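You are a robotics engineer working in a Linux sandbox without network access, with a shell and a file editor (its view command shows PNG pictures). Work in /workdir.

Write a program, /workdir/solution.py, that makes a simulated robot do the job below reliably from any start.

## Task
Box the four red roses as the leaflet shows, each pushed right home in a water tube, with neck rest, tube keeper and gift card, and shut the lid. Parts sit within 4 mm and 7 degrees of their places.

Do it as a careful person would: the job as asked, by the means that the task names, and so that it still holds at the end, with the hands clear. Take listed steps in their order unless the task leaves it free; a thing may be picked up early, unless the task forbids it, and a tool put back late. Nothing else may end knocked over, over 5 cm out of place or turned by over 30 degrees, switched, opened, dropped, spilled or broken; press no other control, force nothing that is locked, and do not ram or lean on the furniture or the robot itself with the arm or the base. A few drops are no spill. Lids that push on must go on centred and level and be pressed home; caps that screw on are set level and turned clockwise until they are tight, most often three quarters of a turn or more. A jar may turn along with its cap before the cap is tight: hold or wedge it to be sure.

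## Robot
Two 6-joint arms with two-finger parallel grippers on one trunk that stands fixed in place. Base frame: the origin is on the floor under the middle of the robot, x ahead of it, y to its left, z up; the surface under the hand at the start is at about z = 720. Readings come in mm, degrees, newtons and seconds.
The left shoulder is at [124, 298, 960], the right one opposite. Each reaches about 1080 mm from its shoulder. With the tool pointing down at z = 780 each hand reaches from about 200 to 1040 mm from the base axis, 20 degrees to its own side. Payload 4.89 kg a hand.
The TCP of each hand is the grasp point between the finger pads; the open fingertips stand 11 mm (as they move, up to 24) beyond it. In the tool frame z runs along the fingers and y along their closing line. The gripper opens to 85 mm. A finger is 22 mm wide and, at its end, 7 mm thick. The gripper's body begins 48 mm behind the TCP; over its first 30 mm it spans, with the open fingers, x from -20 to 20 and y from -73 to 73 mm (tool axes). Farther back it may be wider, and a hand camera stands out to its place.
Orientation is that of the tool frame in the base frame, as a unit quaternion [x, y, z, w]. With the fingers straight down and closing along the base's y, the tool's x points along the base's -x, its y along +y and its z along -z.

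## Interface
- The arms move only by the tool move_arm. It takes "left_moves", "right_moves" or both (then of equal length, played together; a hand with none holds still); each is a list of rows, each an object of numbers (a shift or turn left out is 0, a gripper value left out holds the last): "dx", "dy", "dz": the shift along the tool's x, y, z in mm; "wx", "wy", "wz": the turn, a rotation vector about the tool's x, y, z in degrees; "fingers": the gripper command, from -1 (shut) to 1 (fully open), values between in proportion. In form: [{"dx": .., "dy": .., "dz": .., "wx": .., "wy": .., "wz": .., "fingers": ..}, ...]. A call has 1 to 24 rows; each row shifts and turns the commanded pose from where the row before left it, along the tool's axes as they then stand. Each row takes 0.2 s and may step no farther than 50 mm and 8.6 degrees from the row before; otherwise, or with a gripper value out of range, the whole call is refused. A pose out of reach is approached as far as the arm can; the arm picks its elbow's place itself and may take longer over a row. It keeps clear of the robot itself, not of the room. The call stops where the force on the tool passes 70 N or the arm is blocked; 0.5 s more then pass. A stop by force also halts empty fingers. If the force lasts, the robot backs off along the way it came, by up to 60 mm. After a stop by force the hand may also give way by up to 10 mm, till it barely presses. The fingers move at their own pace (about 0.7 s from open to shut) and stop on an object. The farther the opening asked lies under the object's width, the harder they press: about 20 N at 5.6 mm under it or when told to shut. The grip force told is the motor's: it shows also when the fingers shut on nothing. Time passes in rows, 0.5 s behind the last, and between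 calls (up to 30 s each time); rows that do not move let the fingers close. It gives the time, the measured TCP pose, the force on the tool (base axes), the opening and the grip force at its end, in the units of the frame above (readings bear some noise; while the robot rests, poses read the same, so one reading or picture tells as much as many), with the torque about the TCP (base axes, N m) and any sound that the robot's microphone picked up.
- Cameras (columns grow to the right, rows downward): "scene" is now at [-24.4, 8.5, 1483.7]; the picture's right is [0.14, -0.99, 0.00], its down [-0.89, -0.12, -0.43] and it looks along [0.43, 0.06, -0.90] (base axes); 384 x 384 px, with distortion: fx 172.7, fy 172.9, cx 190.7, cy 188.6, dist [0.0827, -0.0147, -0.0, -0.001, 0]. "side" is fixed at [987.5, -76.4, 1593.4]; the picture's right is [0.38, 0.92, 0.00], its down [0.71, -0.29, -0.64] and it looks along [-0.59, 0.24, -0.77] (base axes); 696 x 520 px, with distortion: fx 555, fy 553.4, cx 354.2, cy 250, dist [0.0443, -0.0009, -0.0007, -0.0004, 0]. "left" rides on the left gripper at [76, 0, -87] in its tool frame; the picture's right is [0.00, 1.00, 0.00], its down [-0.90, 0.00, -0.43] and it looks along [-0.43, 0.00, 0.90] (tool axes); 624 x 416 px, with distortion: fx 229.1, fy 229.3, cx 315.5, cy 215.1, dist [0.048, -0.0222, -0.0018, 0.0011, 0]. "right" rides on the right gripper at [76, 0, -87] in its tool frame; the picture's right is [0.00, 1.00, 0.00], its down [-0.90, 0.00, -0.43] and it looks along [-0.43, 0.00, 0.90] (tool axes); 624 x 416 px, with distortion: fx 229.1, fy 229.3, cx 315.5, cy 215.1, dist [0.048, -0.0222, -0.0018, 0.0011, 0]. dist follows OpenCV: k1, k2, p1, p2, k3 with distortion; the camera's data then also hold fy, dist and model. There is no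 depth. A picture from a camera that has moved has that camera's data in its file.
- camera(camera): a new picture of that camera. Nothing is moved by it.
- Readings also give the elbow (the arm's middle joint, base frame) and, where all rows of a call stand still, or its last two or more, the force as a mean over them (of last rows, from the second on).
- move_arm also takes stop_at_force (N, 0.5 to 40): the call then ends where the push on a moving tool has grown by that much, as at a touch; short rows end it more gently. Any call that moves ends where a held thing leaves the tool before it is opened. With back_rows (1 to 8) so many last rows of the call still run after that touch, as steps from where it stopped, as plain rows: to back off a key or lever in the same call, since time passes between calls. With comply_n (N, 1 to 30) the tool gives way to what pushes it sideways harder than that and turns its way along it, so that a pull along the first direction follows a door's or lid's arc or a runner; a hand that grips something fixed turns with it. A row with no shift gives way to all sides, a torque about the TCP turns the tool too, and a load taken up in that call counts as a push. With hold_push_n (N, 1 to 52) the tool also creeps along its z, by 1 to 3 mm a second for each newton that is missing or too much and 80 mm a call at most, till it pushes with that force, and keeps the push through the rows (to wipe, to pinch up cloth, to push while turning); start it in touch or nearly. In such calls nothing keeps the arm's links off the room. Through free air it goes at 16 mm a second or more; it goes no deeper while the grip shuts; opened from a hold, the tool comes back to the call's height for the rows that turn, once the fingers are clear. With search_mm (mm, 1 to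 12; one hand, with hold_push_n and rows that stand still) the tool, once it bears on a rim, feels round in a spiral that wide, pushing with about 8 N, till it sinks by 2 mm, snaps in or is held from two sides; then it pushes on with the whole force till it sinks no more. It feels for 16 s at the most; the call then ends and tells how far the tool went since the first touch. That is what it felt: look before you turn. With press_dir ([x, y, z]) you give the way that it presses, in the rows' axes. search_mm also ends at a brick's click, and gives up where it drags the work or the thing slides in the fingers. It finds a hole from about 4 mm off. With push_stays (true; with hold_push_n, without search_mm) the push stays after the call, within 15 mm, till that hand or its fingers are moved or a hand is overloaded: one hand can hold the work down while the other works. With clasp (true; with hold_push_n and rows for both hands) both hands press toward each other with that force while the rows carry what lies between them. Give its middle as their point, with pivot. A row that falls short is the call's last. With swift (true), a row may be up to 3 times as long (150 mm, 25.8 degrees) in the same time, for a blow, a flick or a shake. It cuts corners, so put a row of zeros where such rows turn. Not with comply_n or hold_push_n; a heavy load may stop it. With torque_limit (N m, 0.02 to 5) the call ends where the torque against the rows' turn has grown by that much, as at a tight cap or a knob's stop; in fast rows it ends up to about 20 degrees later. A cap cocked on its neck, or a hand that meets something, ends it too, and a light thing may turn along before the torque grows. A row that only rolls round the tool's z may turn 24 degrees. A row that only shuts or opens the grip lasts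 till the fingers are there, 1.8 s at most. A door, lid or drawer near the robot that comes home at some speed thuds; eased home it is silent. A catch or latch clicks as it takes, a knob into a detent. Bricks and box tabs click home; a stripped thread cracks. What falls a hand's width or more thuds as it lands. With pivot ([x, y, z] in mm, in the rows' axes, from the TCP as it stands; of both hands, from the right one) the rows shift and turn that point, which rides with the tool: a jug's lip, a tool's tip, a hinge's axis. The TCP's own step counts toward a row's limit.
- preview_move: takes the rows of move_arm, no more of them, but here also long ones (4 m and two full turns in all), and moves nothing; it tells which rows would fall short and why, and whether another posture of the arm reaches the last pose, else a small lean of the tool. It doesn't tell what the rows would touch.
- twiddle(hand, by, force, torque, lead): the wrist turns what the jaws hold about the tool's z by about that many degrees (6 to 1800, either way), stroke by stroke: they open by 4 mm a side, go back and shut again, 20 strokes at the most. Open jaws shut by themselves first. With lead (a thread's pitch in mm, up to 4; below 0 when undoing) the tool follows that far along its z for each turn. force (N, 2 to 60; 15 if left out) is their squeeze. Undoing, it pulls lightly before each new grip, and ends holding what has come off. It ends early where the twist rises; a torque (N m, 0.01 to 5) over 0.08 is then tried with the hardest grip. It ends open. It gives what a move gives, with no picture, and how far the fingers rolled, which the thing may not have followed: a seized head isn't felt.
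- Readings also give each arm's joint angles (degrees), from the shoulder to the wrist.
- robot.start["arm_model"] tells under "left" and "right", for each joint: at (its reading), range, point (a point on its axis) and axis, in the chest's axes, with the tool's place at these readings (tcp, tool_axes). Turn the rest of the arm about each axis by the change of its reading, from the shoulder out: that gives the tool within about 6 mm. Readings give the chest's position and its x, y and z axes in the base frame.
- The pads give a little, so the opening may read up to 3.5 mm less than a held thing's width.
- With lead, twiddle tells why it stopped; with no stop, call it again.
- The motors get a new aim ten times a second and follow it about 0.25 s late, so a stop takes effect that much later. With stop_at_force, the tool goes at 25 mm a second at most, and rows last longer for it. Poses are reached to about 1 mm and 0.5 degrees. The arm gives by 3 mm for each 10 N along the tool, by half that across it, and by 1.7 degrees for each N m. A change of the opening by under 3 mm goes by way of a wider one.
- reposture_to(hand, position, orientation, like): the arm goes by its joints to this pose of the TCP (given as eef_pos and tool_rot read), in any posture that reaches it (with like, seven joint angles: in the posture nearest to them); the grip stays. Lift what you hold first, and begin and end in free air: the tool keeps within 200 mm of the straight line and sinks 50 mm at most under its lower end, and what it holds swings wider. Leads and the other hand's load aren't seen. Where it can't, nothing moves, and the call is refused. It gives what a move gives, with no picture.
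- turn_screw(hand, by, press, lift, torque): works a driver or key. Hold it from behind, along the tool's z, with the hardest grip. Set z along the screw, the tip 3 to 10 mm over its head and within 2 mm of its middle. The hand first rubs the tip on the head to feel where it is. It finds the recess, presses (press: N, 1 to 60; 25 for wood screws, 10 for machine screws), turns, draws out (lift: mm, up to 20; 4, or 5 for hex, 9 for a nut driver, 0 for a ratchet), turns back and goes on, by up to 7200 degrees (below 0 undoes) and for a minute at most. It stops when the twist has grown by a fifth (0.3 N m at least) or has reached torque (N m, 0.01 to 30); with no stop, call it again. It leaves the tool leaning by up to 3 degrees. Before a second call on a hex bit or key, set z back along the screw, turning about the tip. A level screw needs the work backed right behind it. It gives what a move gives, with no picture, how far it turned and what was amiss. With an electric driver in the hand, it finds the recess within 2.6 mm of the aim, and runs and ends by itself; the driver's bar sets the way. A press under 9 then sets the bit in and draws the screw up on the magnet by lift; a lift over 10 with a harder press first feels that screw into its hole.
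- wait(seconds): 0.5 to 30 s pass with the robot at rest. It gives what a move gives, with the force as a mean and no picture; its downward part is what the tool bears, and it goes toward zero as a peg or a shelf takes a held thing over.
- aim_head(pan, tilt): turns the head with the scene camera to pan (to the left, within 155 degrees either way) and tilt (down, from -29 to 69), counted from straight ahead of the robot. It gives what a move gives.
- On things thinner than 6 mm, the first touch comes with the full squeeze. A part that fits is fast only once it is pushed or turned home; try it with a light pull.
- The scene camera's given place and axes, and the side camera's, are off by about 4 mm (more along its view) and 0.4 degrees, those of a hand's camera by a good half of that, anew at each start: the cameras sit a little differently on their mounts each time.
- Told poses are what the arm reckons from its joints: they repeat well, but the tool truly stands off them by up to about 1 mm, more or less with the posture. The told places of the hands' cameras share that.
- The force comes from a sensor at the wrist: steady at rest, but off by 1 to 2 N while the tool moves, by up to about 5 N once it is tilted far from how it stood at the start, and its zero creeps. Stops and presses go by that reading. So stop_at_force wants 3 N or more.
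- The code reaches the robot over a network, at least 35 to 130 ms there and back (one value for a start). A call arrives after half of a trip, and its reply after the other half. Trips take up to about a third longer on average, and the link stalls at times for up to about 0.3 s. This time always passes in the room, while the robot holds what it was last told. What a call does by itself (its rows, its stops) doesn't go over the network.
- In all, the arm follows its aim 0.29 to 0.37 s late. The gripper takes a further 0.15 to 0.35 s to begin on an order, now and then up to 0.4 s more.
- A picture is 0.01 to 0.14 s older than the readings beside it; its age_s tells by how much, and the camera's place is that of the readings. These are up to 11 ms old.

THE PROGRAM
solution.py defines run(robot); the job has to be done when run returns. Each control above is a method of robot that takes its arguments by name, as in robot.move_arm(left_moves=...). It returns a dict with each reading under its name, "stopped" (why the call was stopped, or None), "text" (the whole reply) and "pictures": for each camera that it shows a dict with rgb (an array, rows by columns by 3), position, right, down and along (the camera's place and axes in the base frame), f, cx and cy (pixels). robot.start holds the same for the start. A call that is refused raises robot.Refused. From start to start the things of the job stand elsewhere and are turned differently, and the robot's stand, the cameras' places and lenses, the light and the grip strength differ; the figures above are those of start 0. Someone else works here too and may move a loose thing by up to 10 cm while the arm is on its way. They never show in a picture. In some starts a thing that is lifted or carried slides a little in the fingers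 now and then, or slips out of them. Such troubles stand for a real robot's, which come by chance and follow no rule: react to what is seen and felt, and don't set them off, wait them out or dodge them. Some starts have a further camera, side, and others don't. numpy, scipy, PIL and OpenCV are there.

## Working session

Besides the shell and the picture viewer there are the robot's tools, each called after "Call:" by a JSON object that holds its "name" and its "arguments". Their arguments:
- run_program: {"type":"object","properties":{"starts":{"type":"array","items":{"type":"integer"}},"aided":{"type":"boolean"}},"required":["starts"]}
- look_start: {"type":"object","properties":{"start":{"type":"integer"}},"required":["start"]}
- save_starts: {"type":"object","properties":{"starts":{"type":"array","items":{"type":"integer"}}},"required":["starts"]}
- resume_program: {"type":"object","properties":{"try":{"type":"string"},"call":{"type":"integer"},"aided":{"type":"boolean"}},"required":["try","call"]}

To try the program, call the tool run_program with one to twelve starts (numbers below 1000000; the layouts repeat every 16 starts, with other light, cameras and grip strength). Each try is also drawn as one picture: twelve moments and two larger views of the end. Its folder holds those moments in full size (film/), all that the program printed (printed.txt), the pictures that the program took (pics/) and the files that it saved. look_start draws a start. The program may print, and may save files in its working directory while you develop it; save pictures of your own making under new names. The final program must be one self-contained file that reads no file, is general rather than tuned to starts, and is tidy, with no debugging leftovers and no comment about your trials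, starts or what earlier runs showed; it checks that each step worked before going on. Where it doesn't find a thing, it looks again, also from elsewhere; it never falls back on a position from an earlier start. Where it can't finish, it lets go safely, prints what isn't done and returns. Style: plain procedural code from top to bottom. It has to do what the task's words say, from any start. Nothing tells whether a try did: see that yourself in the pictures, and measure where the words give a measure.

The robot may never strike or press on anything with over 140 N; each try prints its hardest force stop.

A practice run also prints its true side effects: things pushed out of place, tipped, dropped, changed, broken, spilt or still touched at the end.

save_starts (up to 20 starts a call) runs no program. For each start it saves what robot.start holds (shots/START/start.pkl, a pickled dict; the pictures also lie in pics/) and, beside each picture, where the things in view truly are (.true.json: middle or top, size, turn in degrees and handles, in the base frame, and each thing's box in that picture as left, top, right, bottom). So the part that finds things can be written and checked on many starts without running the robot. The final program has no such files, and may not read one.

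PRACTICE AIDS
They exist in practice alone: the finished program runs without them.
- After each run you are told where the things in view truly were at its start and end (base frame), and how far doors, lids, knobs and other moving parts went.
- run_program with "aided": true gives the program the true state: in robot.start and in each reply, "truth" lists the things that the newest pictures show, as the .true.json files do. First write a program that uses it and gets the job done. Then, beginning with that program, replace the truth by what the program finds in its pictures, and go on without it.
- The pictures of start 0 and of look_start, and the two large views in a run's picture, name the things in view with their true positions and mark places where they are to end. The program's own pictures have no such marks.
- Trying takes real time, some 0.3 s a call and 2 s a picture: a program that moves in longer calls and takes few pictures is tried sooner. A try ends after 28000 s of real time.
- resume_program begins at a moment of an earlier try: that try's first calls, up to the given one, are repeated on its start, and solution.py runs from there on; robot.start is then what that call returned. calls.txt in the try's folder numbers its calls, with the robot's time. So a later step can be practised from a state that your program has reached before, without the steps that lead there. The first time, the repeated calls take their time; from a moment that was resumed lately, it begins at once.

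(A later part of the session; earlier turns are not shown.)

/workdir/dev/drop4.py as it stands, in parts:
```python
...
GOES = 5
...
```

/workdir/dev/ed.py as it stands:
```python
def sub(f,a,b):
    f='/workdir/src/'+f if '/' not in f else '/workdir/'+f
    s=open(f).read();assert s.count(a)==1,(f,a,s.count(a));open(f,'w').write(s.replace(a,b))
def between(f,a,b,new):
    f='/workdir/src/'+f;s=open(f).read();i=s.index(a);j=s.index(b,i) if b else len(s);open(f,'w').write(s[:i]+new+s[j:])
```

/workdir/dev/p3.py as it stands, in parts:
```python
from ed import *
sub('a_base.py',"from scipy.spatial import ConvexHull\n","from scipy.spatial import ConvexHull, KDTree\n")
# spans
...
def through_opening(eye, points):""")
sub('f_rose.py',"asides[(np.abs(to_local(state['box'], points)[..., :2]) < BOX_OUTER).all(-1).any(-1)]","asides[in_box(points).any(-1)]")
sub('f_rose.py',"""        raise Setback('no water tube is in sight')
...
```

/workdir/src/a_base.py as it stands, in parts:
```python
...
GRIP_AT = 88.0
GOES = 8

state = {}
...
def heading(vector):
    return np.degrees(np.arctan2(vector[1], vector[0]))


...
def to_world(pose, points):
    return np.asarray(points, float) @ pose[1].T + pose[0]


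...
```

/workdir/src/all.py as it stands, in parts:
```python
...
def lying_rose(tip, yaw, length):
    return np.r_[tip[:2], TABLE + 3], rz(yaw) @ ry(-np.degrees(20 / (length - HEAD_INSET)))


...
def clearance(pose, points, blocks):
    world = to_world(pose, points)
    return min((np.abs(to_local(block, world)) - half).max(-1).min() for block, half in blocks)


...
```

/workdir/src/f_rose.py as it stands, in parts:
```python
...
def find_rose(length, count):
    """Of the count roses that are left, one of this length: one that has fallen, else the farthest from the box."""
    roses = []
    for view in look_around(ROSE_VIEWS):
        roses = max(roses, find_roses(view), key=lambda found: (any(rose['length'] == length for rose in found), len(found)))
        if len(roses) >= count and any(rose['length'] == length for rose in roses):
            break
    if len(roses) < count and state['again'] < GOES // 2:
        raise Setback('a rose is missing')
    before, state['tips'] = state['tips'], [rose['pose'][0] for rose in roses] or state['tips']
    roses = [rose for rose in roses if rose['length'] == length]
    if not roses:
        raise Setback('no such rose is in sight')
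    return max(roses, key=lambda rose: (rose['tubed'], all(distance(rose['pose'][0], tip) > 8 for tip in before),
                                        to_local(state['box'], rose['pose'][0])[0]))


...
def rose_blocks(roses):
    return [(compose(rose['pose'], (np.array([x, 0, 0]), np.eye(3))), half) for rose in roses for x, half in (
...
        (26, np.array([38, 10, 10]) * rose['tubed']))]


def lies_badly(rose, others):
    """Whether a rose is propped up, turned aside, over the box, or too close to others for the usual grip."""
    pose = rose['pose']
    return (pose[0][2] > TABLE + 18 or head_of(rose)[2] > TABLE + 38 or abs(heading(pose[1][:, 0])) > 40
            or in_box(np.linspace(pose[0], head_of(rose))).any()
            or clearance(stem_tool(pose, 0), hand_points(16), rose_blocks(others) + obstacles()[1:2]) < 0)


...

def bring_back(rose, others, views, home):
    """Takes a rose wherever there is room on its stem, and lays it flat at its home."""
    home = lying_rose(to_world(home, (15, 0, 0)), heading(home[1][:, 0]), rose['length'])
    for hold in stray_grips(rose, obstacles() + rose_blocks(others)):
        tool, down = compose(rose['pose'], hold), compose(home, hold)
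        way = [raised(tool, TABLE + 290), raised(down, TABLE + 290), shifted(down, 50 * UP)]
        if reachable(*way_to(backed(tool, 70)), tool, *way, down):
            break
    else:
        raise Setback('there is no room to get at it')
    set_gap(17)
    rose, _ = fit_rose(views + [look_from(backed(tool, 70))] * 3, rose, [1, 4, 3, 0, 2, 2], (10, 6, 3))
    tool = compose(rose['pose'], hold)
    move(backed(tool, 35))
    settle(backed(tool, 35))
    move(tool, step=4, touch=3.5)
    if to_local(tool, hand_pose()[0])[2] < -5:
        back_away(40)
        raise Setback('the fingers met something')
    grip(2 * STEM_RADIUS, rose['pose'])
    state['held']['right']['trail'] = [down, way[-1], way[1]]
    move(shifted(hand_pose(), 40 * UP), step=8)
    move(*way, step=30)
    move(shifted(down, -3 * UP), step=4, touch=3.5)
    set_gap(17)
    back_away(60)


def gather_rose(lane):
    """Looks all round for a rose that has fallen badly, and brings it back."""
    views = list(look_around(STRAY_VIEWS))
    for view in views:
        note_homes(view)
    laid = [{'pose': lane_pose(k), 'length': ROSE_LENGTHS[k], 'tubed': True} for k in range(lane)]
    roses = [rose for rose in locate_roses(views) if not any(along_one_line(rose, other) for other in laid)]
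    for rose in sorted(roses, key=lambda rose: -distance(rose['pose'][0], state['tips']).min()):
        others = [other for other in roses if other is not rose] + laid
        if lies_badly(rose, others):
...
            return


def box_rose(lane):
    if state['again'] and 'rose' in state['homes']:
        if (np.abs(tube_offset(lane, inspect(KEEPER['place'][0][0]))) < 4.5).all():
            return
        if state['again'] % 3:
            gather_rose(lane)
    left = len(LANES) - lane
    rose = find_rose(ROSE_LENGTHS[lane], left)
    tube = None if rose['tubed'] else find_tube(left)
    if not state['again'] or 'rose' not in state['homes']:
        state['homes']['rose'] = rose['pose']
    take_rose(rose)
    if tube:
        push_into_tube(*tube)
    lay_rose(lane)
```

```bash
cd /workdir && for r in runs/024_* runs/027_* runs/031_* runs/032_*; do echo -n "${r#runs/}: "; grep -A1 "LOOK .* push_into_tube" $r/out.txt | grep held_cut | awk '{printf "%s ",$3}'; echo -n " | "; grep -c -E "slid|slipped" $r/out.txt; done | paste - - 
```

```text
024_start19: 0.0 0.0 0.0 0.0  | 1	024_start20: 0.0 0.0 0.0 0.2  | 0
024_start21: 0.2 0.0 0.0 0.0  | 0	024_start23: -0.5 0.0 -0.2 0.0  | 0
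024_start24: 0.0 -0.2 0.0 0.2  | 0	024_start25: 0.5 0.2 0.0 0.2  | 0
024_start26: -5.8 0.0 0.0 0.0 0.0  | 1	024_start27: -3.0 0.0 0.0 0.2 -0.2  | 1
024_start28: 0.5 0.2 0.2 0.2  | 0	024_start29: -4.5 0.2 -3.0 0.5 0.8 0.5  | 2
024_start30: 0.2 0.0 0.0 0.0  | 0	024_start31: 0.5 -0.2 -5.2 0.0 -3.5 -2.5 0.2  | 4
027_start32: 0.2 0.5 0.5 0.2  | 0	027_start33: -10.2 0.8 0.0 0.2 0.0  | 1
027_start34: 0.2 0.0 0.0 0.2  | 0	027_start35: -0.5 0.0 -0.5 0.2  | 0
027_start36: -5.8 0.2 0.2 0.0 0.2  | 1	027_start37:  | 0
027_start38: 0.2 0.5 0.0 1.0  | 0	027_start39: 0.2 0.0 0.0 0.5  | 0
027_start40: 0.0 0.2 0.0 0.0  | 0	027_start41: 0.0 0.0 -0.2 -0.2  | 1
027_start42: 0.2 0.0 0.2 0.2  | 0	027_start43: 0.0 0.2 0.5 0.0  | 0
031_start44: 0.0 0.2 0.2 0.0  | 0	031_start45: 0.5  | 1
031_start46: 0.2 -0.2 -6.0 -0.2 0.0  | 2	031_start47: 0.2 -3.5 0.5 0.2 -4.0 0.0  | 2
031_start48: 0.8 0.5 0.5 0.5  | 0	031_start49: 0.2 0.2 0.5 0.8  | 2
031_start50: -2.0 0.2 0.2 -3.5 -4.5 0.0 -2.8 -0.5  | 4	031_start51: -0.8 -0.2 -0.5 -0.5  | 0
031_start52: 0.0 0.0 0.0 -2.5 -0.2  | 1	031_start53: -3.5 -3.2 0.0 -0.5 -0.2 -3.0 -0.5  | 4
031_start54: -6.0 0.5 0.5  | 2	031_start55: -3.2 -5.0 0.0 -0.2 -0.2 -5.0 0.0  | 3
032_start0: 0.5 0.5  | 2	032_start1: 0.2 0.5  | 2
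032_start10:  | 1	032_start13: 0.5 0.8 -0.2  | 4
032_start2: 0.0 0.2 0.0 0.2  | 4	032_start3: 0.2 -0.2  | 4
032_start4: -0.2 -3.2 -0.5 0.2 0.8  | 5	032_start5: 0.2 -0.5  | 3
032_start6: 0.2 0.2  | 2	032_start7: 0.0 -0.5 0.0  | 3
032_start8: 0.2 -2.8  | 3	032_start9: 0.0 0.0  | 2
```

```bash
cd /workdir/dev && python - <<'E'
from ed import *
sub('a_base.py','GOES = 8','GOES = 12')
sub('f_rose.py','''def bring_back(rose, others, views, home):
    """Takes a rose wherever there is room on its stem, and lays it flat at its home."""
    home = lying_rose(to_world(home, (15, 0, 0)), heading(home[1][:, 0]), rose['length'])
''','''def bring_back(rose, others, views):
    """Takes a rose wherever there is room on its stem, and lays it flat on a free place among the others."""
    places = [lying_rose(state['homes']['roses'] + (15, aside, 0), 0, rose['length']) for aside in (65, 43, 86, 22, 0, 108)]
    line = np.linspace((0, 0, 0), (rose['length'], 0, 0))
    home = max(places, key=lambda place: min(clearance(place, line, rose_blocks(others)), 20))
''')
sub('f_rose.py',"bring_back(rose, others, views, state['homes']['rose'])","bring_back(rose, others, views)")
sub('f_rose.py',"'rose' in state['homes']:","'roses' in state['homes']:")
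sub('f_rose.py',"""    if not state['again'] or 'rose' not in state['homes']:
        state['homes']['rose'] = rose['pose']
""","""    state['homes'].setdefault('roses', np.r_[np.median(state['tips'], 0)[0], np.min(state['tips'], 0)[1:]])
""")
sub('f_rose.py',"state['again'] < GOES // 2:","state['again'] < 4:")
sub('f_rose.py',"        if lies_badly(rose, others):","        if lies_badly(rose, others):")
E
sed -n '/^def rose_blocks/,$p' ../src/f_rose.py; cd ..; ./mk.sh dev/drop4.py
```

```text
def rose_blocks(roses):
    return [(compose(rose['pose'], (np.array([x, 0, 0]), np.eye(3))), half) for rose in roses for x, half in (
        (rose['length'] / 2, (rose['length'] / 2, 4, 5)), (rose['length'] - HEAD_INSET, (HEAD_INSET, 20, 20)),
        (26, np.array([38, 10, 10]) * rose['tubed']))]


def lies_badly(rose, others):
    """Whether a rose is propped up, turned aside, over the box, or too close to others for the usual grip."""
    pose = rose['pose']
    return (pose[0][2] > TABLE + 18 or head_of(rose)[2] > TABLE + 38 or abs(heading(pose[1][:, 0])) > 40
            or in_box(np.linspace(pose[0], head_of(rose))).any()
            or clearance(stem_tool(pose, 0), hand_points(16), rose_blocks(others) + obstacles()[1:2]) < 0)


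def stray_grips(rose, blocks):
    """Yields poses of the tool, in a rose's frame, that have its stem between the fingers and touch nothing else."""
    for roll, at, lean, yaw in product((0, 15, -15, 30, -30, 42, -42), (180, GRIP_AT, 165, 195, 55), (0, 30, -30), (0, 180)):
        hold = backed((np.array([at, 0.0, 0]), rx(roll) @ ry(lean) @ rz(yaw) @ DOWN), 19)
        tool = compose(rose['pose'], hold)
        if tool[1][0, 0] < 0.5 and all(clearance(backed(tool, by), hand_points(gap), blocks) > 0.5
                                       for by, gap in ((50, 17), (25, 17), (3, 17), (3, 11), (3, 5))):
            yield hold


def bring_back(rose, others, views):
    """Takes a rose wherever there is room on its stem, and lays it flat on a free place among the others."""
    places = [lying_rose(state['homes']['roses'] + (15, aside, 0), 0, rose['length']) for aside in (65, 43, 86, 22, 0, 108)]
    line = np.linspace((0, 0, 0), (rose['length'], 0, 0))
    home = max(places, key=lambda place: min(clearance(place, line, rose_blocks(others)), 20))
    for hold in stray_grips(rose, obstacles() + rose_blocks(others)):
        tool, down = compose(rose['pose'], hold), compose(home, hold)
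        way = [raised(tool, TABLE + 290), raised(down, TABLE + 290), shifted(down, 50 * UP)]
        if reachable(*way_to(backed(tool, 70)), tool, *way, down):
            break
    else:
        raise Setback('there is no room to get at it')
    set_gap(17)
    rose, _ = fit_rose(views + [look_from(backed(tool, 70))] * 3, rose, [1, 4, 3, 0, 2, 2], (10, 6, 3))
    tool = compose(rose['pose'], hold)
    move(backed(tool, 35))
    settle(backed(tool, 35))
    move(tool, step=4, touch=3.5)
    if to_local(tool, hand_pose()[0])[2] < -5:
        back_away(40)
        raise Setback('the fingers met something')
    grip(2 * STEM_RADIUS, rose['pose'])
    state['held']['right']['trail'] = [down, way[-1], way[1]]
    move(shifted(hand_pose(), 40 * UP), step=8)
    move(*way, step=30)
    move(shifted(down, -3 * UP), step=4, touch=3.5)
    set_gap(17)
    back_away(60)


def gather_rose(lane):
    """Looks all round for a rose that has fallen badly, and brings it back."""
    views = list(look_around(STRAY_VIEWS))
    for view in views:
        note_homes(view)
    laid = [{'pose': lane_pose(k), 'length': ROSE_LENGTHS[k], 'tubed': True} for k in range(lane)]
    roses = [rose for rose in locate_roses(views) if not any(along_one_line(rose, other) for other in laid)]
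    for rose in sorted(roses, key=lambda rose: -distance(rose['pose'][0], state['tips']).min()):
        others = [other for other in roses if other is not rose] + laid
        if lies_badly(rose, others):
            bring_back(rose, others, views)
            return


def box_rose(lane):
    if state['again'] and 'roses' in state['homes']:
        if (np.abs(tube_offset(lane, inspect(KEEPER['place'][0][0]))) < 4.5).all():
            return
        if state['again'] % 3:
            gather_rose(lane)
    left = len(LANES) - lane
    rose = find_rose(ROSE_LENGTHS[lane], left)
    tube = None if rose['tubed'] else find_tube(left)
    state['homes'].setdefault('roses', np.r_[np.median(state['tips'], 0)[0], np.min(state['tips'], 0)[1:]])
    take_rose(rose)
    if tube:
        push_into_tube(*tube)
    lay_rose(lane)
1865 solution.py
```

Call:
{"name": "run_program", "arguments": {"starts": [16,17,19,22,23,24,25,26,27,28], "aided": true}}

```text
start 16: the program ran to its end; ended at 1220 s after 824 calls; force stops 1, the hardest at 70 N; side effects: none; picture: runs/034_start16/film.png
truly, at the start (base frame, mm): long rose box middle [368.0, 111.0, 752.0], turned -91.0 degrees; neck rest middle [187.0, 182.0, 745.0], turned -99.0 degrees; tube keeper middle [222.0, 177.0, 753.0], turned -99.0 degrees; gift card middle [182.0, 23.0, 753.0], turned -81.0 degrees; water tube middle [264.0, 358.0, 766.0], turned -83.0 degrees; water tube middle [310.0, 363.0, 766.0], turned -83.0 degrees; water tube middle [356.0, 368.0, 766.0], turned -83.0 degrees; water tube middle [401.0, 373.0, 766.0], turned -83.0 degrees; long red rose middle [332.0, -114.0, 733.0], turned 0.0 degrees; short red rose middle [297.0, -157.0, 734.0], turned 0.0 degrees; long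 red rose middle [332.0, -200.0, 733.0], turned 0.0 degrees; short red rose middle [297.0, -243.0, 734.0], turned 0.0 degrees; tube rack middle [333.0, 366.0, 738.0], turned -83.0 degrees; rose box lid middle [486.0, 109.0, 863.0], turned to 112.0 degrees (shut 0.0, open 112.0); rose box leaflet middle [638.0, 80.0, 853.0], turned -95.0 degrees
truly, at the end (base frame, mm): long rose box middle [369.0, 111.0, 752.0], turned -91.0 degrees; neck rest middle [369.0, 99.0, 743.0], turned 178.0 degrees; tube keeper middle [248.0, 176.0, 753.0], turned -99.0 degrees; gift card middle [182.0, 23.0, 753.0], turned -81.0 degrees; water tube middle [423.0, 246.0, 750.0], turned 179.0 degrees; water tube middle [389.0, 249.0, 754.0], turned 180.0 degrees; water tube middle [355.0, 250.0, 750.0], turned 178.0 degrees; water tube middle [322.0, 249.0, 752.0], turned 179.0 degrees; long red rose middle [386.0, 109.0, 750.0], turned -1.0 degrees; short red rose middle [352.0, 144.0, 750.0], turned -2.0 degrees; long red rose middle [318.0, 109.0, 750.0], turned 0.0 degrees; short red rose middle [421.0, 141.0, 750.0], turned 179.0 degrees; slotted block middle [229.0, 178.0, 729.0], turned -99.0 degrees; rose box lid middle [487.0, 109.0, 863.0], turned to 112.0 degrees (shut 0.0, open 112.0); card holder middle [185.0, 23.0, 728.0], turned -81.0 degrees; tube rack middle [330.0, 364.0, 738.0], turned -83.0 degrees
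truly, parts that move: rose box lid turns from 0 (shut) to 112 (open) degrees: 112 at the start, 110 to 112 on the way, 112 at the end
163 rose 1: it slipped out of the fingers.
391 rose 2: it slipped out of the fingers.
608 rose 3: it slipped out of the fingers.
643 rose 3: there is no room to get at it.
700 rose 3: there is no room to get at it.
787 rose 3: the arm could not get there.
992 rose 4: it slipped out of the fingers.
1086 rose 4: it has moved.

start 17: the program ran to its end; ended at 1110 s after 794 calls; force stops 0; side effects: none; picture: runs/034_start17/film.png
truly, at the start (base frame, mm): long rose box middle [374.0, -19.0, 752.0], turned -91.0 degrees; neck rest middle [205.0, 29.0, 745.0], turned -78.0 degrees; tube keeper middle [240.0, 37.0, 753.0], turned -78.0 degrees; gift card middle [225.0, -107.0, 753.0], turned -112.0 degrees; water tube middle [257.0, 213.0, 766.0], turned -85.0 degrees; water tube middle [303.0, 217.0, 766.0], turned -85.0 degrees; water tube middle [349.0, 221.0, 766.0], turned -85.0 degrees; water tube middle [395.0, 225.0, 766.0], turned -85.0 degrees; long red rose middle [332.0, -264.0, 733.0], turned 0.0 degrees; short red rose middle [297.0, -307.0, 734.0], turned 0.0 degrees; long red rose middle [332.0, -350.0, 733.0], turned 0.0 degrees; short red rose middle [297.0, -393.0, 734.0], turned 0.0 degrees; rose box lid middle [491.0, -21.0, 863.0], turned to 112.0 degrees (shut 0.0, open 112.0); rose box leaflet middle [627.0, -139.0, 853.0], turned -88.0 degrees; tube rack middle [326.0, 219.0, 738.0], turned -85.0 degrees; satin reel middle [818.0, 115.0, 733.0], turned -180.0 degrees
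truly, at the end (base frame, mm): long rose box middle [374.0, -19.0, 752.0], turned -91.0 degrees; neck rest middle [374.0, -30.0, 743.0], turned 179.0 degrees; tube keeper middle [250.0, 38.0, 753.0], turned -77.0 degrees; gift card middle [225.0, -107.0, 753.0], turned -112.0 degrees; water tube middle [428.0, 117.0, 750.0], turned 179.0 degrees; water tube middle [392.0, 120.0, 753.0], turned 180.0 degrees; water tube middle [359.0, 121.0, 750.0], turned 179.0 degrees; water tube middle [392.0, 225.0, 766.0], turned -85.0 degrees; long red rose middle [451.0, -205.0, 855.0], turned 3.0 degrees; short red rose middle [357.0, 15.0, 750.0], turned 179.0 degrees; long red rose middle [391.0, -21.0, 750.0], turned -2.0 degrees; short red rose middle [426.0, 12.0, 750.0], turned 179.0 degrees; card holder middle [229.0, -108.0, 728.0], turned -112.0 degrees; rose box lid middle [491.0, -21.0, 863.0], turned to 112.0 degrees (shut 0.0, open 112.0); slotted block middle [232.0, 34.0, 729.0], turned -77.0 degrees
truly, parts that move: rose box lid turns from 0 (shut) to 112 (open) degrees: 112 at the start, 112 to 112 on the way, 112 at the end
163 rose 1: it slipped out of the fingers.
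362 rose 2: it slipped out of the fingers.
395 rose 2: there is no room to get at it.
616 rose 3: it slipped out of the fingers.
815 rose 4: it slipped out of the fingers.
894 rose 4: a rose is missing.
970 rose 4: a rose is missing.
1031 rose 4: a rose is missing.
1108 rose 4: no such rose is in sight.

start 19: the program ran to its end; ended at 1039 s after 743 calls; force stops 0; side effects: none; picture: runs/034_start19/film.png
truly, at the start (base frame, mm): long rose box middle [394.0, 71.0, 752.0], turned -89.0 degrees; neck rest middle [220.0, 155.0, 745.0], turned -81.0 degrees; tube keeper middle [256.0, 161.0, 753.0], turned -81.0 degrees; gift card middle [258.0, -34.0, 753.0], turned -102.0 degrees; water tube middle [349.0, 307.0, 766.0], turned -85.0 degrees; water tube middle [395.0, 312.0, 766.0], turned -85.0 degrees; water tube middle [441.0, 316.0, 766.0], turned -85.0 degrees; water tube middle [486.0, 320.0, 766.0], turned -85.0 degrees; long red rose middle [382.0, -164.0, 733.0], turned 0.0 degrees; short red rose middle [347.0, -207.0, 734.0], turned 0.0 degrees; long red rose middle [382.0, -250.0, 733.0], turned 0.0 degrees; short red rose middle [347.0, -293.0, 734.0], turned 0.0 degrees; rose box lid middle [512.0, 72.0, 863.0], turned to 112.0 degrees (shut 0.0, open 112.0); rose box leaflet middle [715.0, 11.0, 853.0], turned -89.0 degrees; satin reel middle [880.0, 305.0, 733.0], turned 180.0 degrees; satin reel middle [868.0, 215.0, 733.0], turned 180.0 degrees
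truly, at the end (base frame, mm): long rose box middle [394.0, 71.0, 752.0], turned -89.0 degrees; neck rest middle [395.0, 59.0, 743.0], turned -179.0 degrees; tube keeper middle [256.0, 161.0, 753.0], turned -81.0 degrees; gift card middle [258.0, -34.0, 753.0], turned -102.0 degrees; water tube middle [444.0, 211.0, 750.0], turned -179.0 degrees; water tube middle [408.0, 207.0, 753.0], turned -178.0 degrees; water tube middle [376.0, 208.0, 750.0], turned -179.0 degrees; water tube middle [484.0, 319.0, 766.0], turned -84.0 degrees; long red rose middle [465.0, 127.0, 864.0], turned -87.0 degrees; short red rose middle [377.0, 102.0, 750.0], turned -1.0 degrees; long red rose middle [411.0, 67.0, 750.0], turned 0.0 degrees; short red rose middle [446.0, 105.0, 750.0], turned 1.0 degrees; card holder middle [262.0, -35.0, 728.0], turned -102.0 degrees; rose box lid middle [512.0, 72.0, 863.0], turned to 112.0 degrees (shut 0.0, open 112.0)
truly, parts that move: rose box lid turns from 0 (shut) to 112 (open) degrees: 112 at the start, 112 to 112 on the way, 112 at the end
126 rose 1: it slipped out of the fingers.
343 rose 2: it slipped out of the fingers.
544 rose 3: it slipped out of the fingers.
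736 rose 4: it slipped out of the fingers.
818 rose 4: a rose is missing.
897 rose 4: a rose is missing.
959 rose 4: a rose is missing.
1036 rose 4: no such rose is in sight.

start 22: the program ran to its end; ended at 1211 s after 856 calls; force stops 0; side effects: none; picture: runs/034_start22/film.png
truly, at the start (base frame, mm): long rose box middle [413.0, 109.0, 752.0], turned -91.0 degrees; neck rest middle [183.0, 238.0, 745.0], turned -91.0 degrees; tube keeper middle [219.0, 237.0, 753.0], turned -91.0 degrees; gift card middle [266.0, 88.0, 753.0], turned -98.0 degrees; water tube middle [291.0, 348.0, 766.0], turned -87.0 degrees; water tube middle [337.0, 350.0, 766.0], turned -87.0 degrees; water tube middle [383.0, 353.0, 766.0], turned -87.0 degrees; water tube middle [429.0, 356.0, 766.0], turned -87.0 degrees; long red rose middle [332.0, -114.0, 733.0], turned 0.0 degrees; short red rose middle [297.0, -157.0, 734.0], turned 0.0 degrees; long red rose middle [332.0, -200.0, 733.0], turned 0.0 degrees; short red rose middle [297.0, -243.0, 734.0], turned 0.0 degrees; rose box leaflet middle [659.0, -21.0, 853.0], turned -87.0 degrees; tube rack middle [360.0, 352.0, 738.0], turned -87.0 degrees; rose box lid middle [530.0, 107.0, 863.0], turned to 112.0 degrees (shut 0.0, open 112.0)
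truly, at the end (base frame, mm): long rose box middle [413.0, 109.0, 752.0], turned -91.0 degrees; neck rest middle [413.0, 98.0, 743.0], turned 179.0 degrees; tube keeper middle [250.0, 236.0, 753.0], turned -92.0 degrees; gift card middle [266.0, 88.0, 753.0], turned -98.0 degrees; water tube middle [466.0, 247.0, 750.0], turned 179.0 degrees; water tube middle [434.0, 247.0, 753.0], turned 180.0 degrees; water tube middle [397.0, 249.0, 750.0], turned 179.0 degrees; water tube middle [428.0, 357.0, 767.0], turned -86.0 degrees; long red rose middle [328.0, -176.0, 736.0], turned 89.0 degrees; short red rose middle [396.0, 143.0, 750.0], turned -1.0 degrees; long red rose middle [430.0, 107.0, 750.0], turned -50.0 degrees; short red rose middle [465.0, 141.0, 750.0], turned -1.0 degrees; card holder middle [269.0, 87.0, 728.0], turned -98.0 degrees; rose box lid middle [531.0, 107.0, 863.0], turned to 112.0 degrees (shut 0.0, open 112.0); rose box leaflet middle [659.0, -21.0, 853.0], turned -87.0 degrees
truly, parts that move: rose box lid turns from 0 (shut) to 112 (open) degrees: 112 at the start, 112 to 112 on the way, 112 at the end
162 rose 1: it slipped out of the fingers.
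361 rose 2: it slipped out of the fingers.
562 rose 3: it slipped out of the fingers.
778 rose 4: it slipped out of the fingers.
908 rose 4: it has slid in the fingers.
1014 rose 4: it has slid in the fingers.
1099 rose 4: it slipped out of the fingers.
1193 rose 4: it has slid in the fingers.

start 23: the program ran to its end; ended at 783 s after 547 calls; force stops 0; side effects: none; picture: runs/034_start23/film.png
truly, at the start (base frame, mm): long rose box middle [461.0, 58.0, 752.0], turned -90.0 degrees; neck rest middle [273.0, 115.0, 745.0], turned -95.0 degrees; tube keeper middle [308.0, 112.0, 753.0], turned -95.0 degrees; gift card middle [303.0, -31.0, 753.0], turned -105.0 degrees; water tube middle [361.0, 304.0, 766.0], turned -85.0 degrees; water tube middle [407.0, 307.0, 766.0], turned -85.0 degrees; water tube middle [453.0, 311.0, 766.0], turned -85.0 degrees; water tube middle [499.0, 314.0, 766.0], turned -85.0 degrees; long red rose middle [382.0, -164.0, 733.0], turned 0.0 degrees; short red rose middle [347.0, -207.0, 734.0], turned 0.0 degrees; long red rose middle [382.0, -250.0, 733.0], turned 0.0 degrees; short red rose middle [347.0, -293.0, 734.0], turned 0.0 degrees; rose box lid middle [578.0, 59.0, 863.0], turned to 112.0 degrees (shut 0.0, open 112.0); rose box leaflet middle [706.0, 70.0, 853.0], turned -86.0 degrees; tube rack middle [430.0, 309.0, 738.0], turned -85.0 degrees; satin reel middle [880.0, 305.0, 733.0], turned 180.0 degrees
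truly, at the end (base frame, mm): long rose box middle [461.0, 59.0, 752.0], turned -90.0 degrees; neck rest middle [461.0, 46.0, 743.0], turned -180.0 degrees; tube keeper middle [308.0, 112.0, 753.0], turned -95.0 degrees; gift card middle [302.0, -30.0, 753.0], turned -108.0 degrees; water tube middle [513.0, 197.0, 750.0], turned 180.0 degrees; water tube middle [478.0, 196.0, 754.0], turned -179.0 degrees; water tube middle [451.0, 310.0, 766.0], turned -85.0 degrees; water tube middle [497.0, 314.0, 766.0], turned -85.0 degrees; long red rose middle [381.0, -167.0, 733.0], turned 1.0 degrees; short red rose middle [299.0, -239.0, 734.0], turned -179.0 degrees; long red rose middle [478.0, 56.0, 751.0], turned -1.0 degrees; short red rose middle [513.0, 92.0, 750.0], turned 180.0 degrees; card holder middle [306.0, -31.0, 728.0], turned -108.0 degrees; rose box lid middle [578.0, 59.0, 863.0], turned to 112.0 degrees (shut 0.0, open 112.0); slotted block middle [290.0, 114.0, 729.0], turned -95.0 degrees
truly, parts that move: rose box lid turns from 0 (shut) to 112 (open) degrees: 112 at the start, 112 to 112 on the way, 112 at the end
121 rose 1: it slipped out of the fingers.
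315 rose 2: it slipped out of the fingers.
517 rose 3: it slipped out of the fingers.
551 rose 3: there is no room to get at it.
608 rose 3: there is no room to get at it.
675 rose 3: it is out of reach.
780 rose 3: it has moved.

start 24: the program ran to its end; ended at 1032 s after 726 calls; force stops 0; side effects: none; picture: runs/034_start24/film.png
truly, at the start (base frame, mm): long rose box middle [486.0, 22.0, 752.0], turned -91.0 degrees; neck rest middle [309.0, 150.0, 745.0], turned -76.0 degrees; tube keeper middle [343.0, 159.0, 753.0], turned -76.0 degrees; gift card middle [287.0, -98.0, 753.0], turned -96.0 degrees; water tube middle [394.0, 264.0, 758.0], turned -133.0 degrees; water tube middle [479.0, 269.0, 766.0], turned -84.0 degrees; water tube middle [525.0, 274.0, 766.0], turned -84.0 degrees; water tube middle [570.0, 278.0, 766.0], turned -84.0 degrees; long red rose middle [432.0, -214.0, 733.0], turned 0.0 degrees; short red rose middle [397.0, -257.0, 734.0], turned 0.0 degrees; long red rose middle [432.0, -300.0, 733.0], turned 0.0 degrees; short red rose middle [396.0, -343.0, 734.0], turned 0.0 degrees; rose box lid middle [603.0, 19.0, 863.0], turned to 112.0 degrees (shut 0.0, open 112.0); rose box leaflet middle [735.0, 25.0, 853.0], turned -88.0 degrees; tube rack middle [502.0, 271.0, 738.0], turned -84.0 degrees; slotted block middle [326.0, 154.0, 729.0], turned -76.0 degrees
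truly, at the end (base frame, mm): long rose box middle [486.0, 22.0, 752.0], turned -91.0 degrees; neck rest middle [486.0, 10.0, 743.0], turned 179.0 degrees; tube keeper middle [343.0, 159.0, 753.0], turned -76.0 degrees; gift card middle [286.0, -98.0, 753.0], turned -96.0 degrees; water tube middle [540.0, 155.0, 750.0], turned 179.0 degrees; water tube middle [505.0, 158.0, 753.0], turned 180.0 degrees; water tube middle [472.0, 159.0, 750.0], turned 179.0 degrees; water tube middle [437.0, 161.0, 752.0], turned 179.0 degrees; long red rose middle [503.0, 17.0, 750.0], turned 89.0 degrees; short red rose middle [470.0, 54.0, 750.0], turned 179.0 degrees; long red rose middle [434.0, 20.0, 750.0], turned 175.0 degrees; short red rose middle [538.0, 50.0, 750.0], turned -1.0 degrees; rose box lid middle [603.0, 19.0, 863.0], turned to 112.0 degrees (shut 0.0, open 112.0); slotted block middle [326.0, 154.0, 729.0], turned -76.0 degrees; tube rack middle [498.0, 268.0, 738.0], turned -84.0 degrees; card holder middle [290.0, -98.0, 728.0], turned -96.0 degrees
truly, parts that move: rose box lid turns from 0 (shut) to 112 (open) degrees: 112 at the start, 112 to 112 on the way, 112 at the end
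131 rose 1: it slipped out of the fingers.
195 rose 1: the fingers did not close on it.
266 rose 1: the fingers did not close on it.
490 rose 2: it slipped out of the fingers.
692 rose 3: it slipped out of the fingers.
894 rose 4: it slipped out of the fingers.

start 25: the program ran to its end; ended at 1292 s after 884 calls; force stops 0; side effects: none; picture: runs/034_start25/film.png
truly, at the start (base frame, mm): long rose box middle [446.0, 21.0, 752.0], turned -94.0 degrees; neck rest middle [252.0, 192.0, 745.0], turned -91.0 degrees; tube keeper middle [288.0, 192.0, 753.0], turned -91.0 degrees; gift card middle [246.0, -77.0, 753.0], turned -108.0 degrees; water tube middle [351.0, 257.0, 766.0], turned -85.0 degrees; water tube middle [397.0, 261.0, 766.0], turned -85.0 degrees; water tube middle [443.0, 265.0, 766.0], turned -85.0 degrees; water tube middle [528.0, 250.0, 758.0], turned -158.0 degrees; long red rose middle [382.0, -214.0, 733.0], turned 0.0 degrees; short red rose middle [347.0, -257.0, 734.0], turned 0.0 degrees; long red rose middle [382.0, -300.0, 733.0], turned 0.0 degrees; short red rose middle [346.0, -343.0, 734.0], turned 0.0 degrees; rose box lid middle [563.0, 12.0, 863.0], turned to 112.0 degrees (shut 0.0, open 112.0); rose box leaflet middle [697.0, -58.0, 853.0], turned -87.0 degrees; tube rack middle [420.0, 263.0, 738.0], turned -85.0 degrees; slotted block middle [270.0, 192.0, 729.0], turned -91.0 degrees
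truly, at the end (base frame, mm): long rose box middle [439.0, 39.0, 752.0], turned -95.0 degrees; neck rest middle [438.0, 27.0, 743.0], turned 175.0 degrees; tube keeper middle [288.0, 192.0, 753.0], turned -91.0 degrees; gift card middle [251.0, -78.0, 753.0], turned -106.0 degrees; water tube middle [501.0, 173.0, 750.0], turned 175.0 degrees; water tube middle [466.0, 177.0, 752.0], turned 176.0 degrees; water tube middle [433.0, 180.0, 750.0], turned 175.0 degrees; water tube middle [398.0, 183.0, 752.0], turned -6.0 degrees; long red rose middle [387.0, 43.0, 750.0], turned 172.0 degrees; short red rose middle [492.0, 68.0, 750.0], turned -5.0 degrees; long red rose middle [455.0, 37.0, 750.0], turned -1.0 degrees; short red rose middle [424.0, 74.0, 750.0], turned -5.0 degrees; rose box lid middle [556.0, 30.0, 863.0], turned to 112.0 degrees (shut 0.0, open 112.0); slotted block middle [270.0, 192.0, 729.0], turned -91.0 degrees; tube rack middle [420.0, 263.0, 738.0], turned -85.0 degrees; card holder middle [248.0, -77.0, 728.0], turned -106.0 degrees
truly, parts that move: rose box lid turns from 0 (shut) to 112 (open) degrees: 112 at the start, 112 to 112 on the way, 112 at the end
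126 rose 1: it slipped out of the fingers.
192 rose 1: the fingers did not close on it.
255 rose 1: the fingers met something.
323 rose 1: the fingers met something.
528 rose 2: it slipped out of the fingers.
620 rose 2: it has slid in the fingers.
759 rose 2: the box has moved.
920 rose 3: it slipped out of the fingers.
1122 rose 4: it slipped out of the fingers.

start 26: the program ran to its end; ended at 1067 s after 710 calls; force stops 0; side effects: none; picture: runs/034_start26/film.png
truly, at the start (base frame, mm): long rose box middle [571.0, 23.0, 752.0], turned -92.0 degrees; neck rest middle [394.0, 115.0, 745.0], turned -84.0 degrees; tube keeper middle [429.0, 119.0, 753.0], turned -84.0 degrees; gift card middle [314.0, -95.0, 753.0], turned -87.0 degrees; water tube middle [431.0, 257.0, 766.0], turned -83.0 degrees; water tube middle [477.0, 263.0, 766.0], turned -83.0 degrees; water tube middle [522.0, 268.0, 766.0], turned -83.0 degrees; water tube middle [568.0, 274.0, 766.0], turned -83.0 degrees; long red rose middle [482.0, -214.0, 733.0], turned 0.0 degrees; short red rose middle [447.0, -257.0, 734.0], turned 0.0 degrees; long red rose middle [482.0, -300.0, 733.0], turned 0.0 degrees; short red rose middle [446.0, -343.0, 734.0], turned 0.0 degrees; rose box lid middle [688.0, 18.0, 863.0], turned to 112.0 degrees (shut 0.0, open 112.0); tube rack middle [499.0, 266.0, 738.0], turned -83.0 degrees; slotted block middle [411.0, 117.0, 729.0], turned -84.0 degrees; rose box leaflet middle [796.0, 10.0, 853.0], turned -96.0 degrees
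truly, at the end (base frame, mm): long rose box middle [571.0, 23.0, 752.0], turned -92.0 degrees; neck rest middle [570.0, 12.0, 743.0], turned 178.0 degrees; tube keeper middle [429.0, 119.0, 753.0], turned -84.0 degrees; gift card middle [314.0, -95.0, 753.0], turned -87.0 degrees; water tube middle [626.0, 158.0, 750.0], turned 177.0 degrees; water tube middle [593.0, 161.0, 753.0], turned 178.0 degrees; water tube middle [558.0, 162.0, 750.0], turned 178.0 degrees; water tube middle [526.0, 163.0, 752.0], turned 178.0 degrees; long red rose middle [520.0, 22.0, 750.0], turned -5.0 degrees; short red rose middle [554.0, 56.0, 750.0], turned -2.0 degrees; long red rose middle [587.0, 20.0, 750.0], turned -3.0 degrees; short red rose middle [622.0, 53.0, 750.0], turned 178.0 degrees; rose box lid middle [688.0, 19.0, 863.0], turned to 112.0 degrees (shut 0.0, open 112.0); slotted block middle [411.0, 117.0, 729.0], turned -84.0 degrees; tube rack middle [498.0, 265.0, 738.0], turned -83.0 degrees; rose box leaflet middle [796.0, 10.0, 853.0], turned -96.0 degrees
truly, parts that move: rose box lid turns from 0 (shut) to 112 (open) degrees: 112 at the start, 112 to 112 on the way, 112 at the end
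132 rose 1: it slipped out of the fingers.
339 rose 2: it slipped out of the fingers.
544 rose 3: it slipped out of the fingers.
670 rose 3: it has slid in the fingers.
900 rose 4: it slipped out of the fingers.

start 27: the program ran to its end; ended at 1072 s after 709 calls; force stops 0; side effects: none; picture: runs/034_start27/film.png
truly, at the start (base frame, mm): long rose box middle [510.0, 18.0, 752.0], turned -90.0 degrees; neck rest middle [337.0, 132.0, 745.0], turned -96.0 degrees; tube keeper middle [373.0, 128.0, 753.0], turned -96.0 degrees; gift card middle [339.0, -116.0, 753.0], turned -117.0 degrees; water tube middle [426.0, 265.0, 766.0], turned -94.0 degrees; water tube middle [472.0, 262.0, 766.0], turned -94.0 degrees; water tube middle [518.0, 259.0, 766.0], turned -94.0 degrees; water tube middle [563.0, 255.0, 766.0], turned -94.0 degrees; long red rose middle [482.0, -214.0, 733.0], turned 0.0 degrees; short red rose middle [447.0, -257.0, 734.0], turned 0.0 degrees; long red rose middle [482.0, -300.0, 733.0], turned 0.0 degrees; short red rose middle [446.0, -343.0, 734.0], turned 0.0 degrees; rose box lid middle [627.0, 18.0, 863.0], turned to 112.0 degrees (shut 0.0, open 112.0); tube rack middle [495.0, 260.0, 738.0], turned -94.0 degrees; slotted block middle [355.0, 130.0, 729.0], turned -96.0 degrees; rose box leaflet middle [754.0, 73.0, 853.0], turned -86.0 degrees
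truly, at the end (base frame, mm): long rose box middle [510.0, 18.0, 752.0], turned -90.0 degrees; neck rest middle [509.0, 6.0, 743.0], turned 180.0 degrees; tube keeper middle [373.0, 128.0, 753.0], turned -96.0 degrees; gift card middle [310.0, -112.0, 753.0], turned -125.0 degrees; water tube middle [561.0, 157.0, 750.0], turned 179.0 degrees; water tube middle [528.0, 157.0, 752.0], turned 179.0 degrees; water tube middle [494.0, 155.0, 750.0], turned 179.0 degrees; water tube middle [459.0, 157.0, 752.0], turned -180.0 degrees; long red rose middle [458.0, 16.0, 750.0], turned 180.0 degrees; short red rose middle [492.0, 50.0, 750.0], turned -1.0 degrees; long red rose middle [526.0, 16.0, 750.0], turned -1.0 degrees; short red rose middle [560.0, 52.0, 750.0], turned -1.0 degrees; rose box lid middle [627.0, 18.0, 863.0], turned to 112.0 degrees (shut 0.0, open 112.0); slotted block middle [355.0, 130.0, 729.0], turned -96.0 degrees; tube rack middle [491.0, 259.0, 738.0], turned -94.0 degrees; card holder middle [313.0, -113.0, 728.0], turned -125.0 degrees
truly, parts that move: rose box lid turns from 0 (shut) to 112 (open) degrees: 112 at the start, 112 to 112 on the way, 112 at the end
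133 rose 1: it slipped out of the fingers.
347 rose 2: it slipped out of the fingers.
471 rose 2: it has slid in the fingers.
677 rose 3: it slipped out of the fingers.
904 rose 4: it slipped out of the fingers.

start 28: the program ran to its end; ended at 387 s after 271 calls; force stops 0; side effects: none; picture: runs/034_start28/film.png
truly, at the start (base frame, mm): long rose box middle [405.0, 67.0, 752.0], turned -94.0 degrees; neck rest middle [208.0, 168.0, 745.0], turned -94.0 degrees; tube keeper middle [243.0, 165.0, 753.0], turned -94.0 degrees; gift card middle [243.0, -12.0, 753.0], turned -122.0 degrees; water tube middle [299.0, 307.0, 766.0], turned -89.0 degrees; water tube middle [345.0, 308.0, 766.0], turned -89.0 degrees; water tube middle [391.0, 309.0, 766.0], turned -89.0 degrees; water tube middle [437.0, 309.0, 766.0], turned -89.0 degrees; long red rose middle [382.0, -164.0, 733.0], turned 0.0 degrees; short red rose middle [347.0, -207.0, 734.0], turned 0.0 degrees; long red rose middle [382.0, -250.0, 733.0], turned 0.0 degrees; short red rose middle [347.0, -293.0, 734.0], turned 0.0 degrees; rose box lid middle [522.0, 59.0, 863.0], turned to 112.0 degrees (shut 0.0, open 112.0); rose box leaflet middle [705.0, 74.0, 853.0], turned -95.0 degrees; satin reel middle [880.0, 305.0, 733.0], turned 180.0 degrees; satin reel middle [868.0, 215.0, 733.0], turned 180.0 degrees
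truly, at the end (base frame, mm): long rose box middle [405.0, 67.0, 752.0], turned -94.0 degrees; neck rest middle [404.0, 55.0, 743.0], turned 176.0 degrees; tube keeper middle [249.0, 165.0, 753.0], turned -94.0 degrees; gift card middle [243.0, -12.0, 753.0], turned -122.0 degrees; water tube middle [299.0, 307.0, 766.0], turned -89.0 degrees; water tube middle [345.0, 308.0, 766.0], turned -89.0 degrees; water tube middle [391.0, 309.0, 766.0], turned -89.0 degrees; water tube middle [437.0, 309.0, 766.0], turned -89.0 degrees; long red rose middle [382.0, -164.0, 733.0], turned 0.0 degrees; short red rose middle [348.0, -216.0, 734.0], turned 0.0 degrees; long red rose middle [382.0, -250.0, 733.0], turned 0.0 degrees; short red rose middle [330.0, -178.0, 743.0], turned -73.0 degrees; tube rack middle [368.0, 308.0, 738.0], turned -89.0 degrees; rose box lid middle [522.0, 59.0, 863.0], turned to 112.0 degrees (shut 0.0, open 112.0); slotted block middle [230.0, 166.0, 729.0], turned -94.0 degrees; card holder middle [246.0, -14.0, 728.0], turned -122.0 degrees
truly, parts that move: rose box lid turns from 0 (shut) to 112 (open) degrees: 112 at the start, 112 to 112 on the way, 112 at the end
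152 rose 1: it slipped out of the fingers.
186 rose 1: there is no room to get at it.
238 rose 1: there is no room to get at it.
332 rose 1: the fingers did not close on it.
369 rose 1: there is no room to get at it.
```

```bash
cd /workdir && ls src dev runs | head -100 && wc -l src/*.py && cat mk.sh
```

```text
dev:
A.txt
B.txt
base.py
cal.pkl
drop1.py
drop2.py
drop3.py
drop4.py
ds.py
e1.py
e1.txt
e10.py
e11.py
e12.py
e13.py
e14.py
e15.py
e16.py
e17.py
e18.py
e19.py
e2.py
e20.py
e21.py
e22.py
e23.py
e24.py
e25.py
e26.py
e27.py
e28.py
e29.py
e3.py
e30.py
e31.py
e4.py
e5.py
e6.py
e7.py
e8.py
e9.py
ed.py
ev.py
fallen0.pkl
fallen1.pkl
ff.py
fit1.py
geo.py
lib.py
mont.py
o0.txt
o1.py
o1.txt
p1.py
p2.py
p3.py
p4.py
p5.py
q1.py
q2.py
q3.py
q4.py
res1.py
score.py
slides.py
t1.py
t2.py
t3.py
wrap.py
x.py
x5_1.npy
x5_2.npy
x6.pkl
x7.pkl
x8.pkl

runs:
002_start0
003_start0
004_start0
005_start0
006_start0
007_start0
008_start0
009_start0
010_start0
011_start0
012_start0
012_start6
013_start1
013_start16
013_start2
013_start22
013_start3
013_start8
014_start10
014_start11
014_start12
014_start13
   264 src/a_base.py
  1767 src/all.py
    92 src/b_box.py
   360 src/c_parts.py
   208 src/d_arm.py
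   160 src/e_flat.py
   279 src/e_g.py
   316 src/f_rose.py
    89 src/h_run.py
  3535 total
#!/bin/sh
cd /workdir
cat src/[a-z]_*.py > solution.py
[ "$1" = final ] || cat dev/wrap.py $1 >> solution.py
python -m py_compile solution.py && (python -m pyflakes solution.py 2>/dev/null; wc -l solution.py)
```

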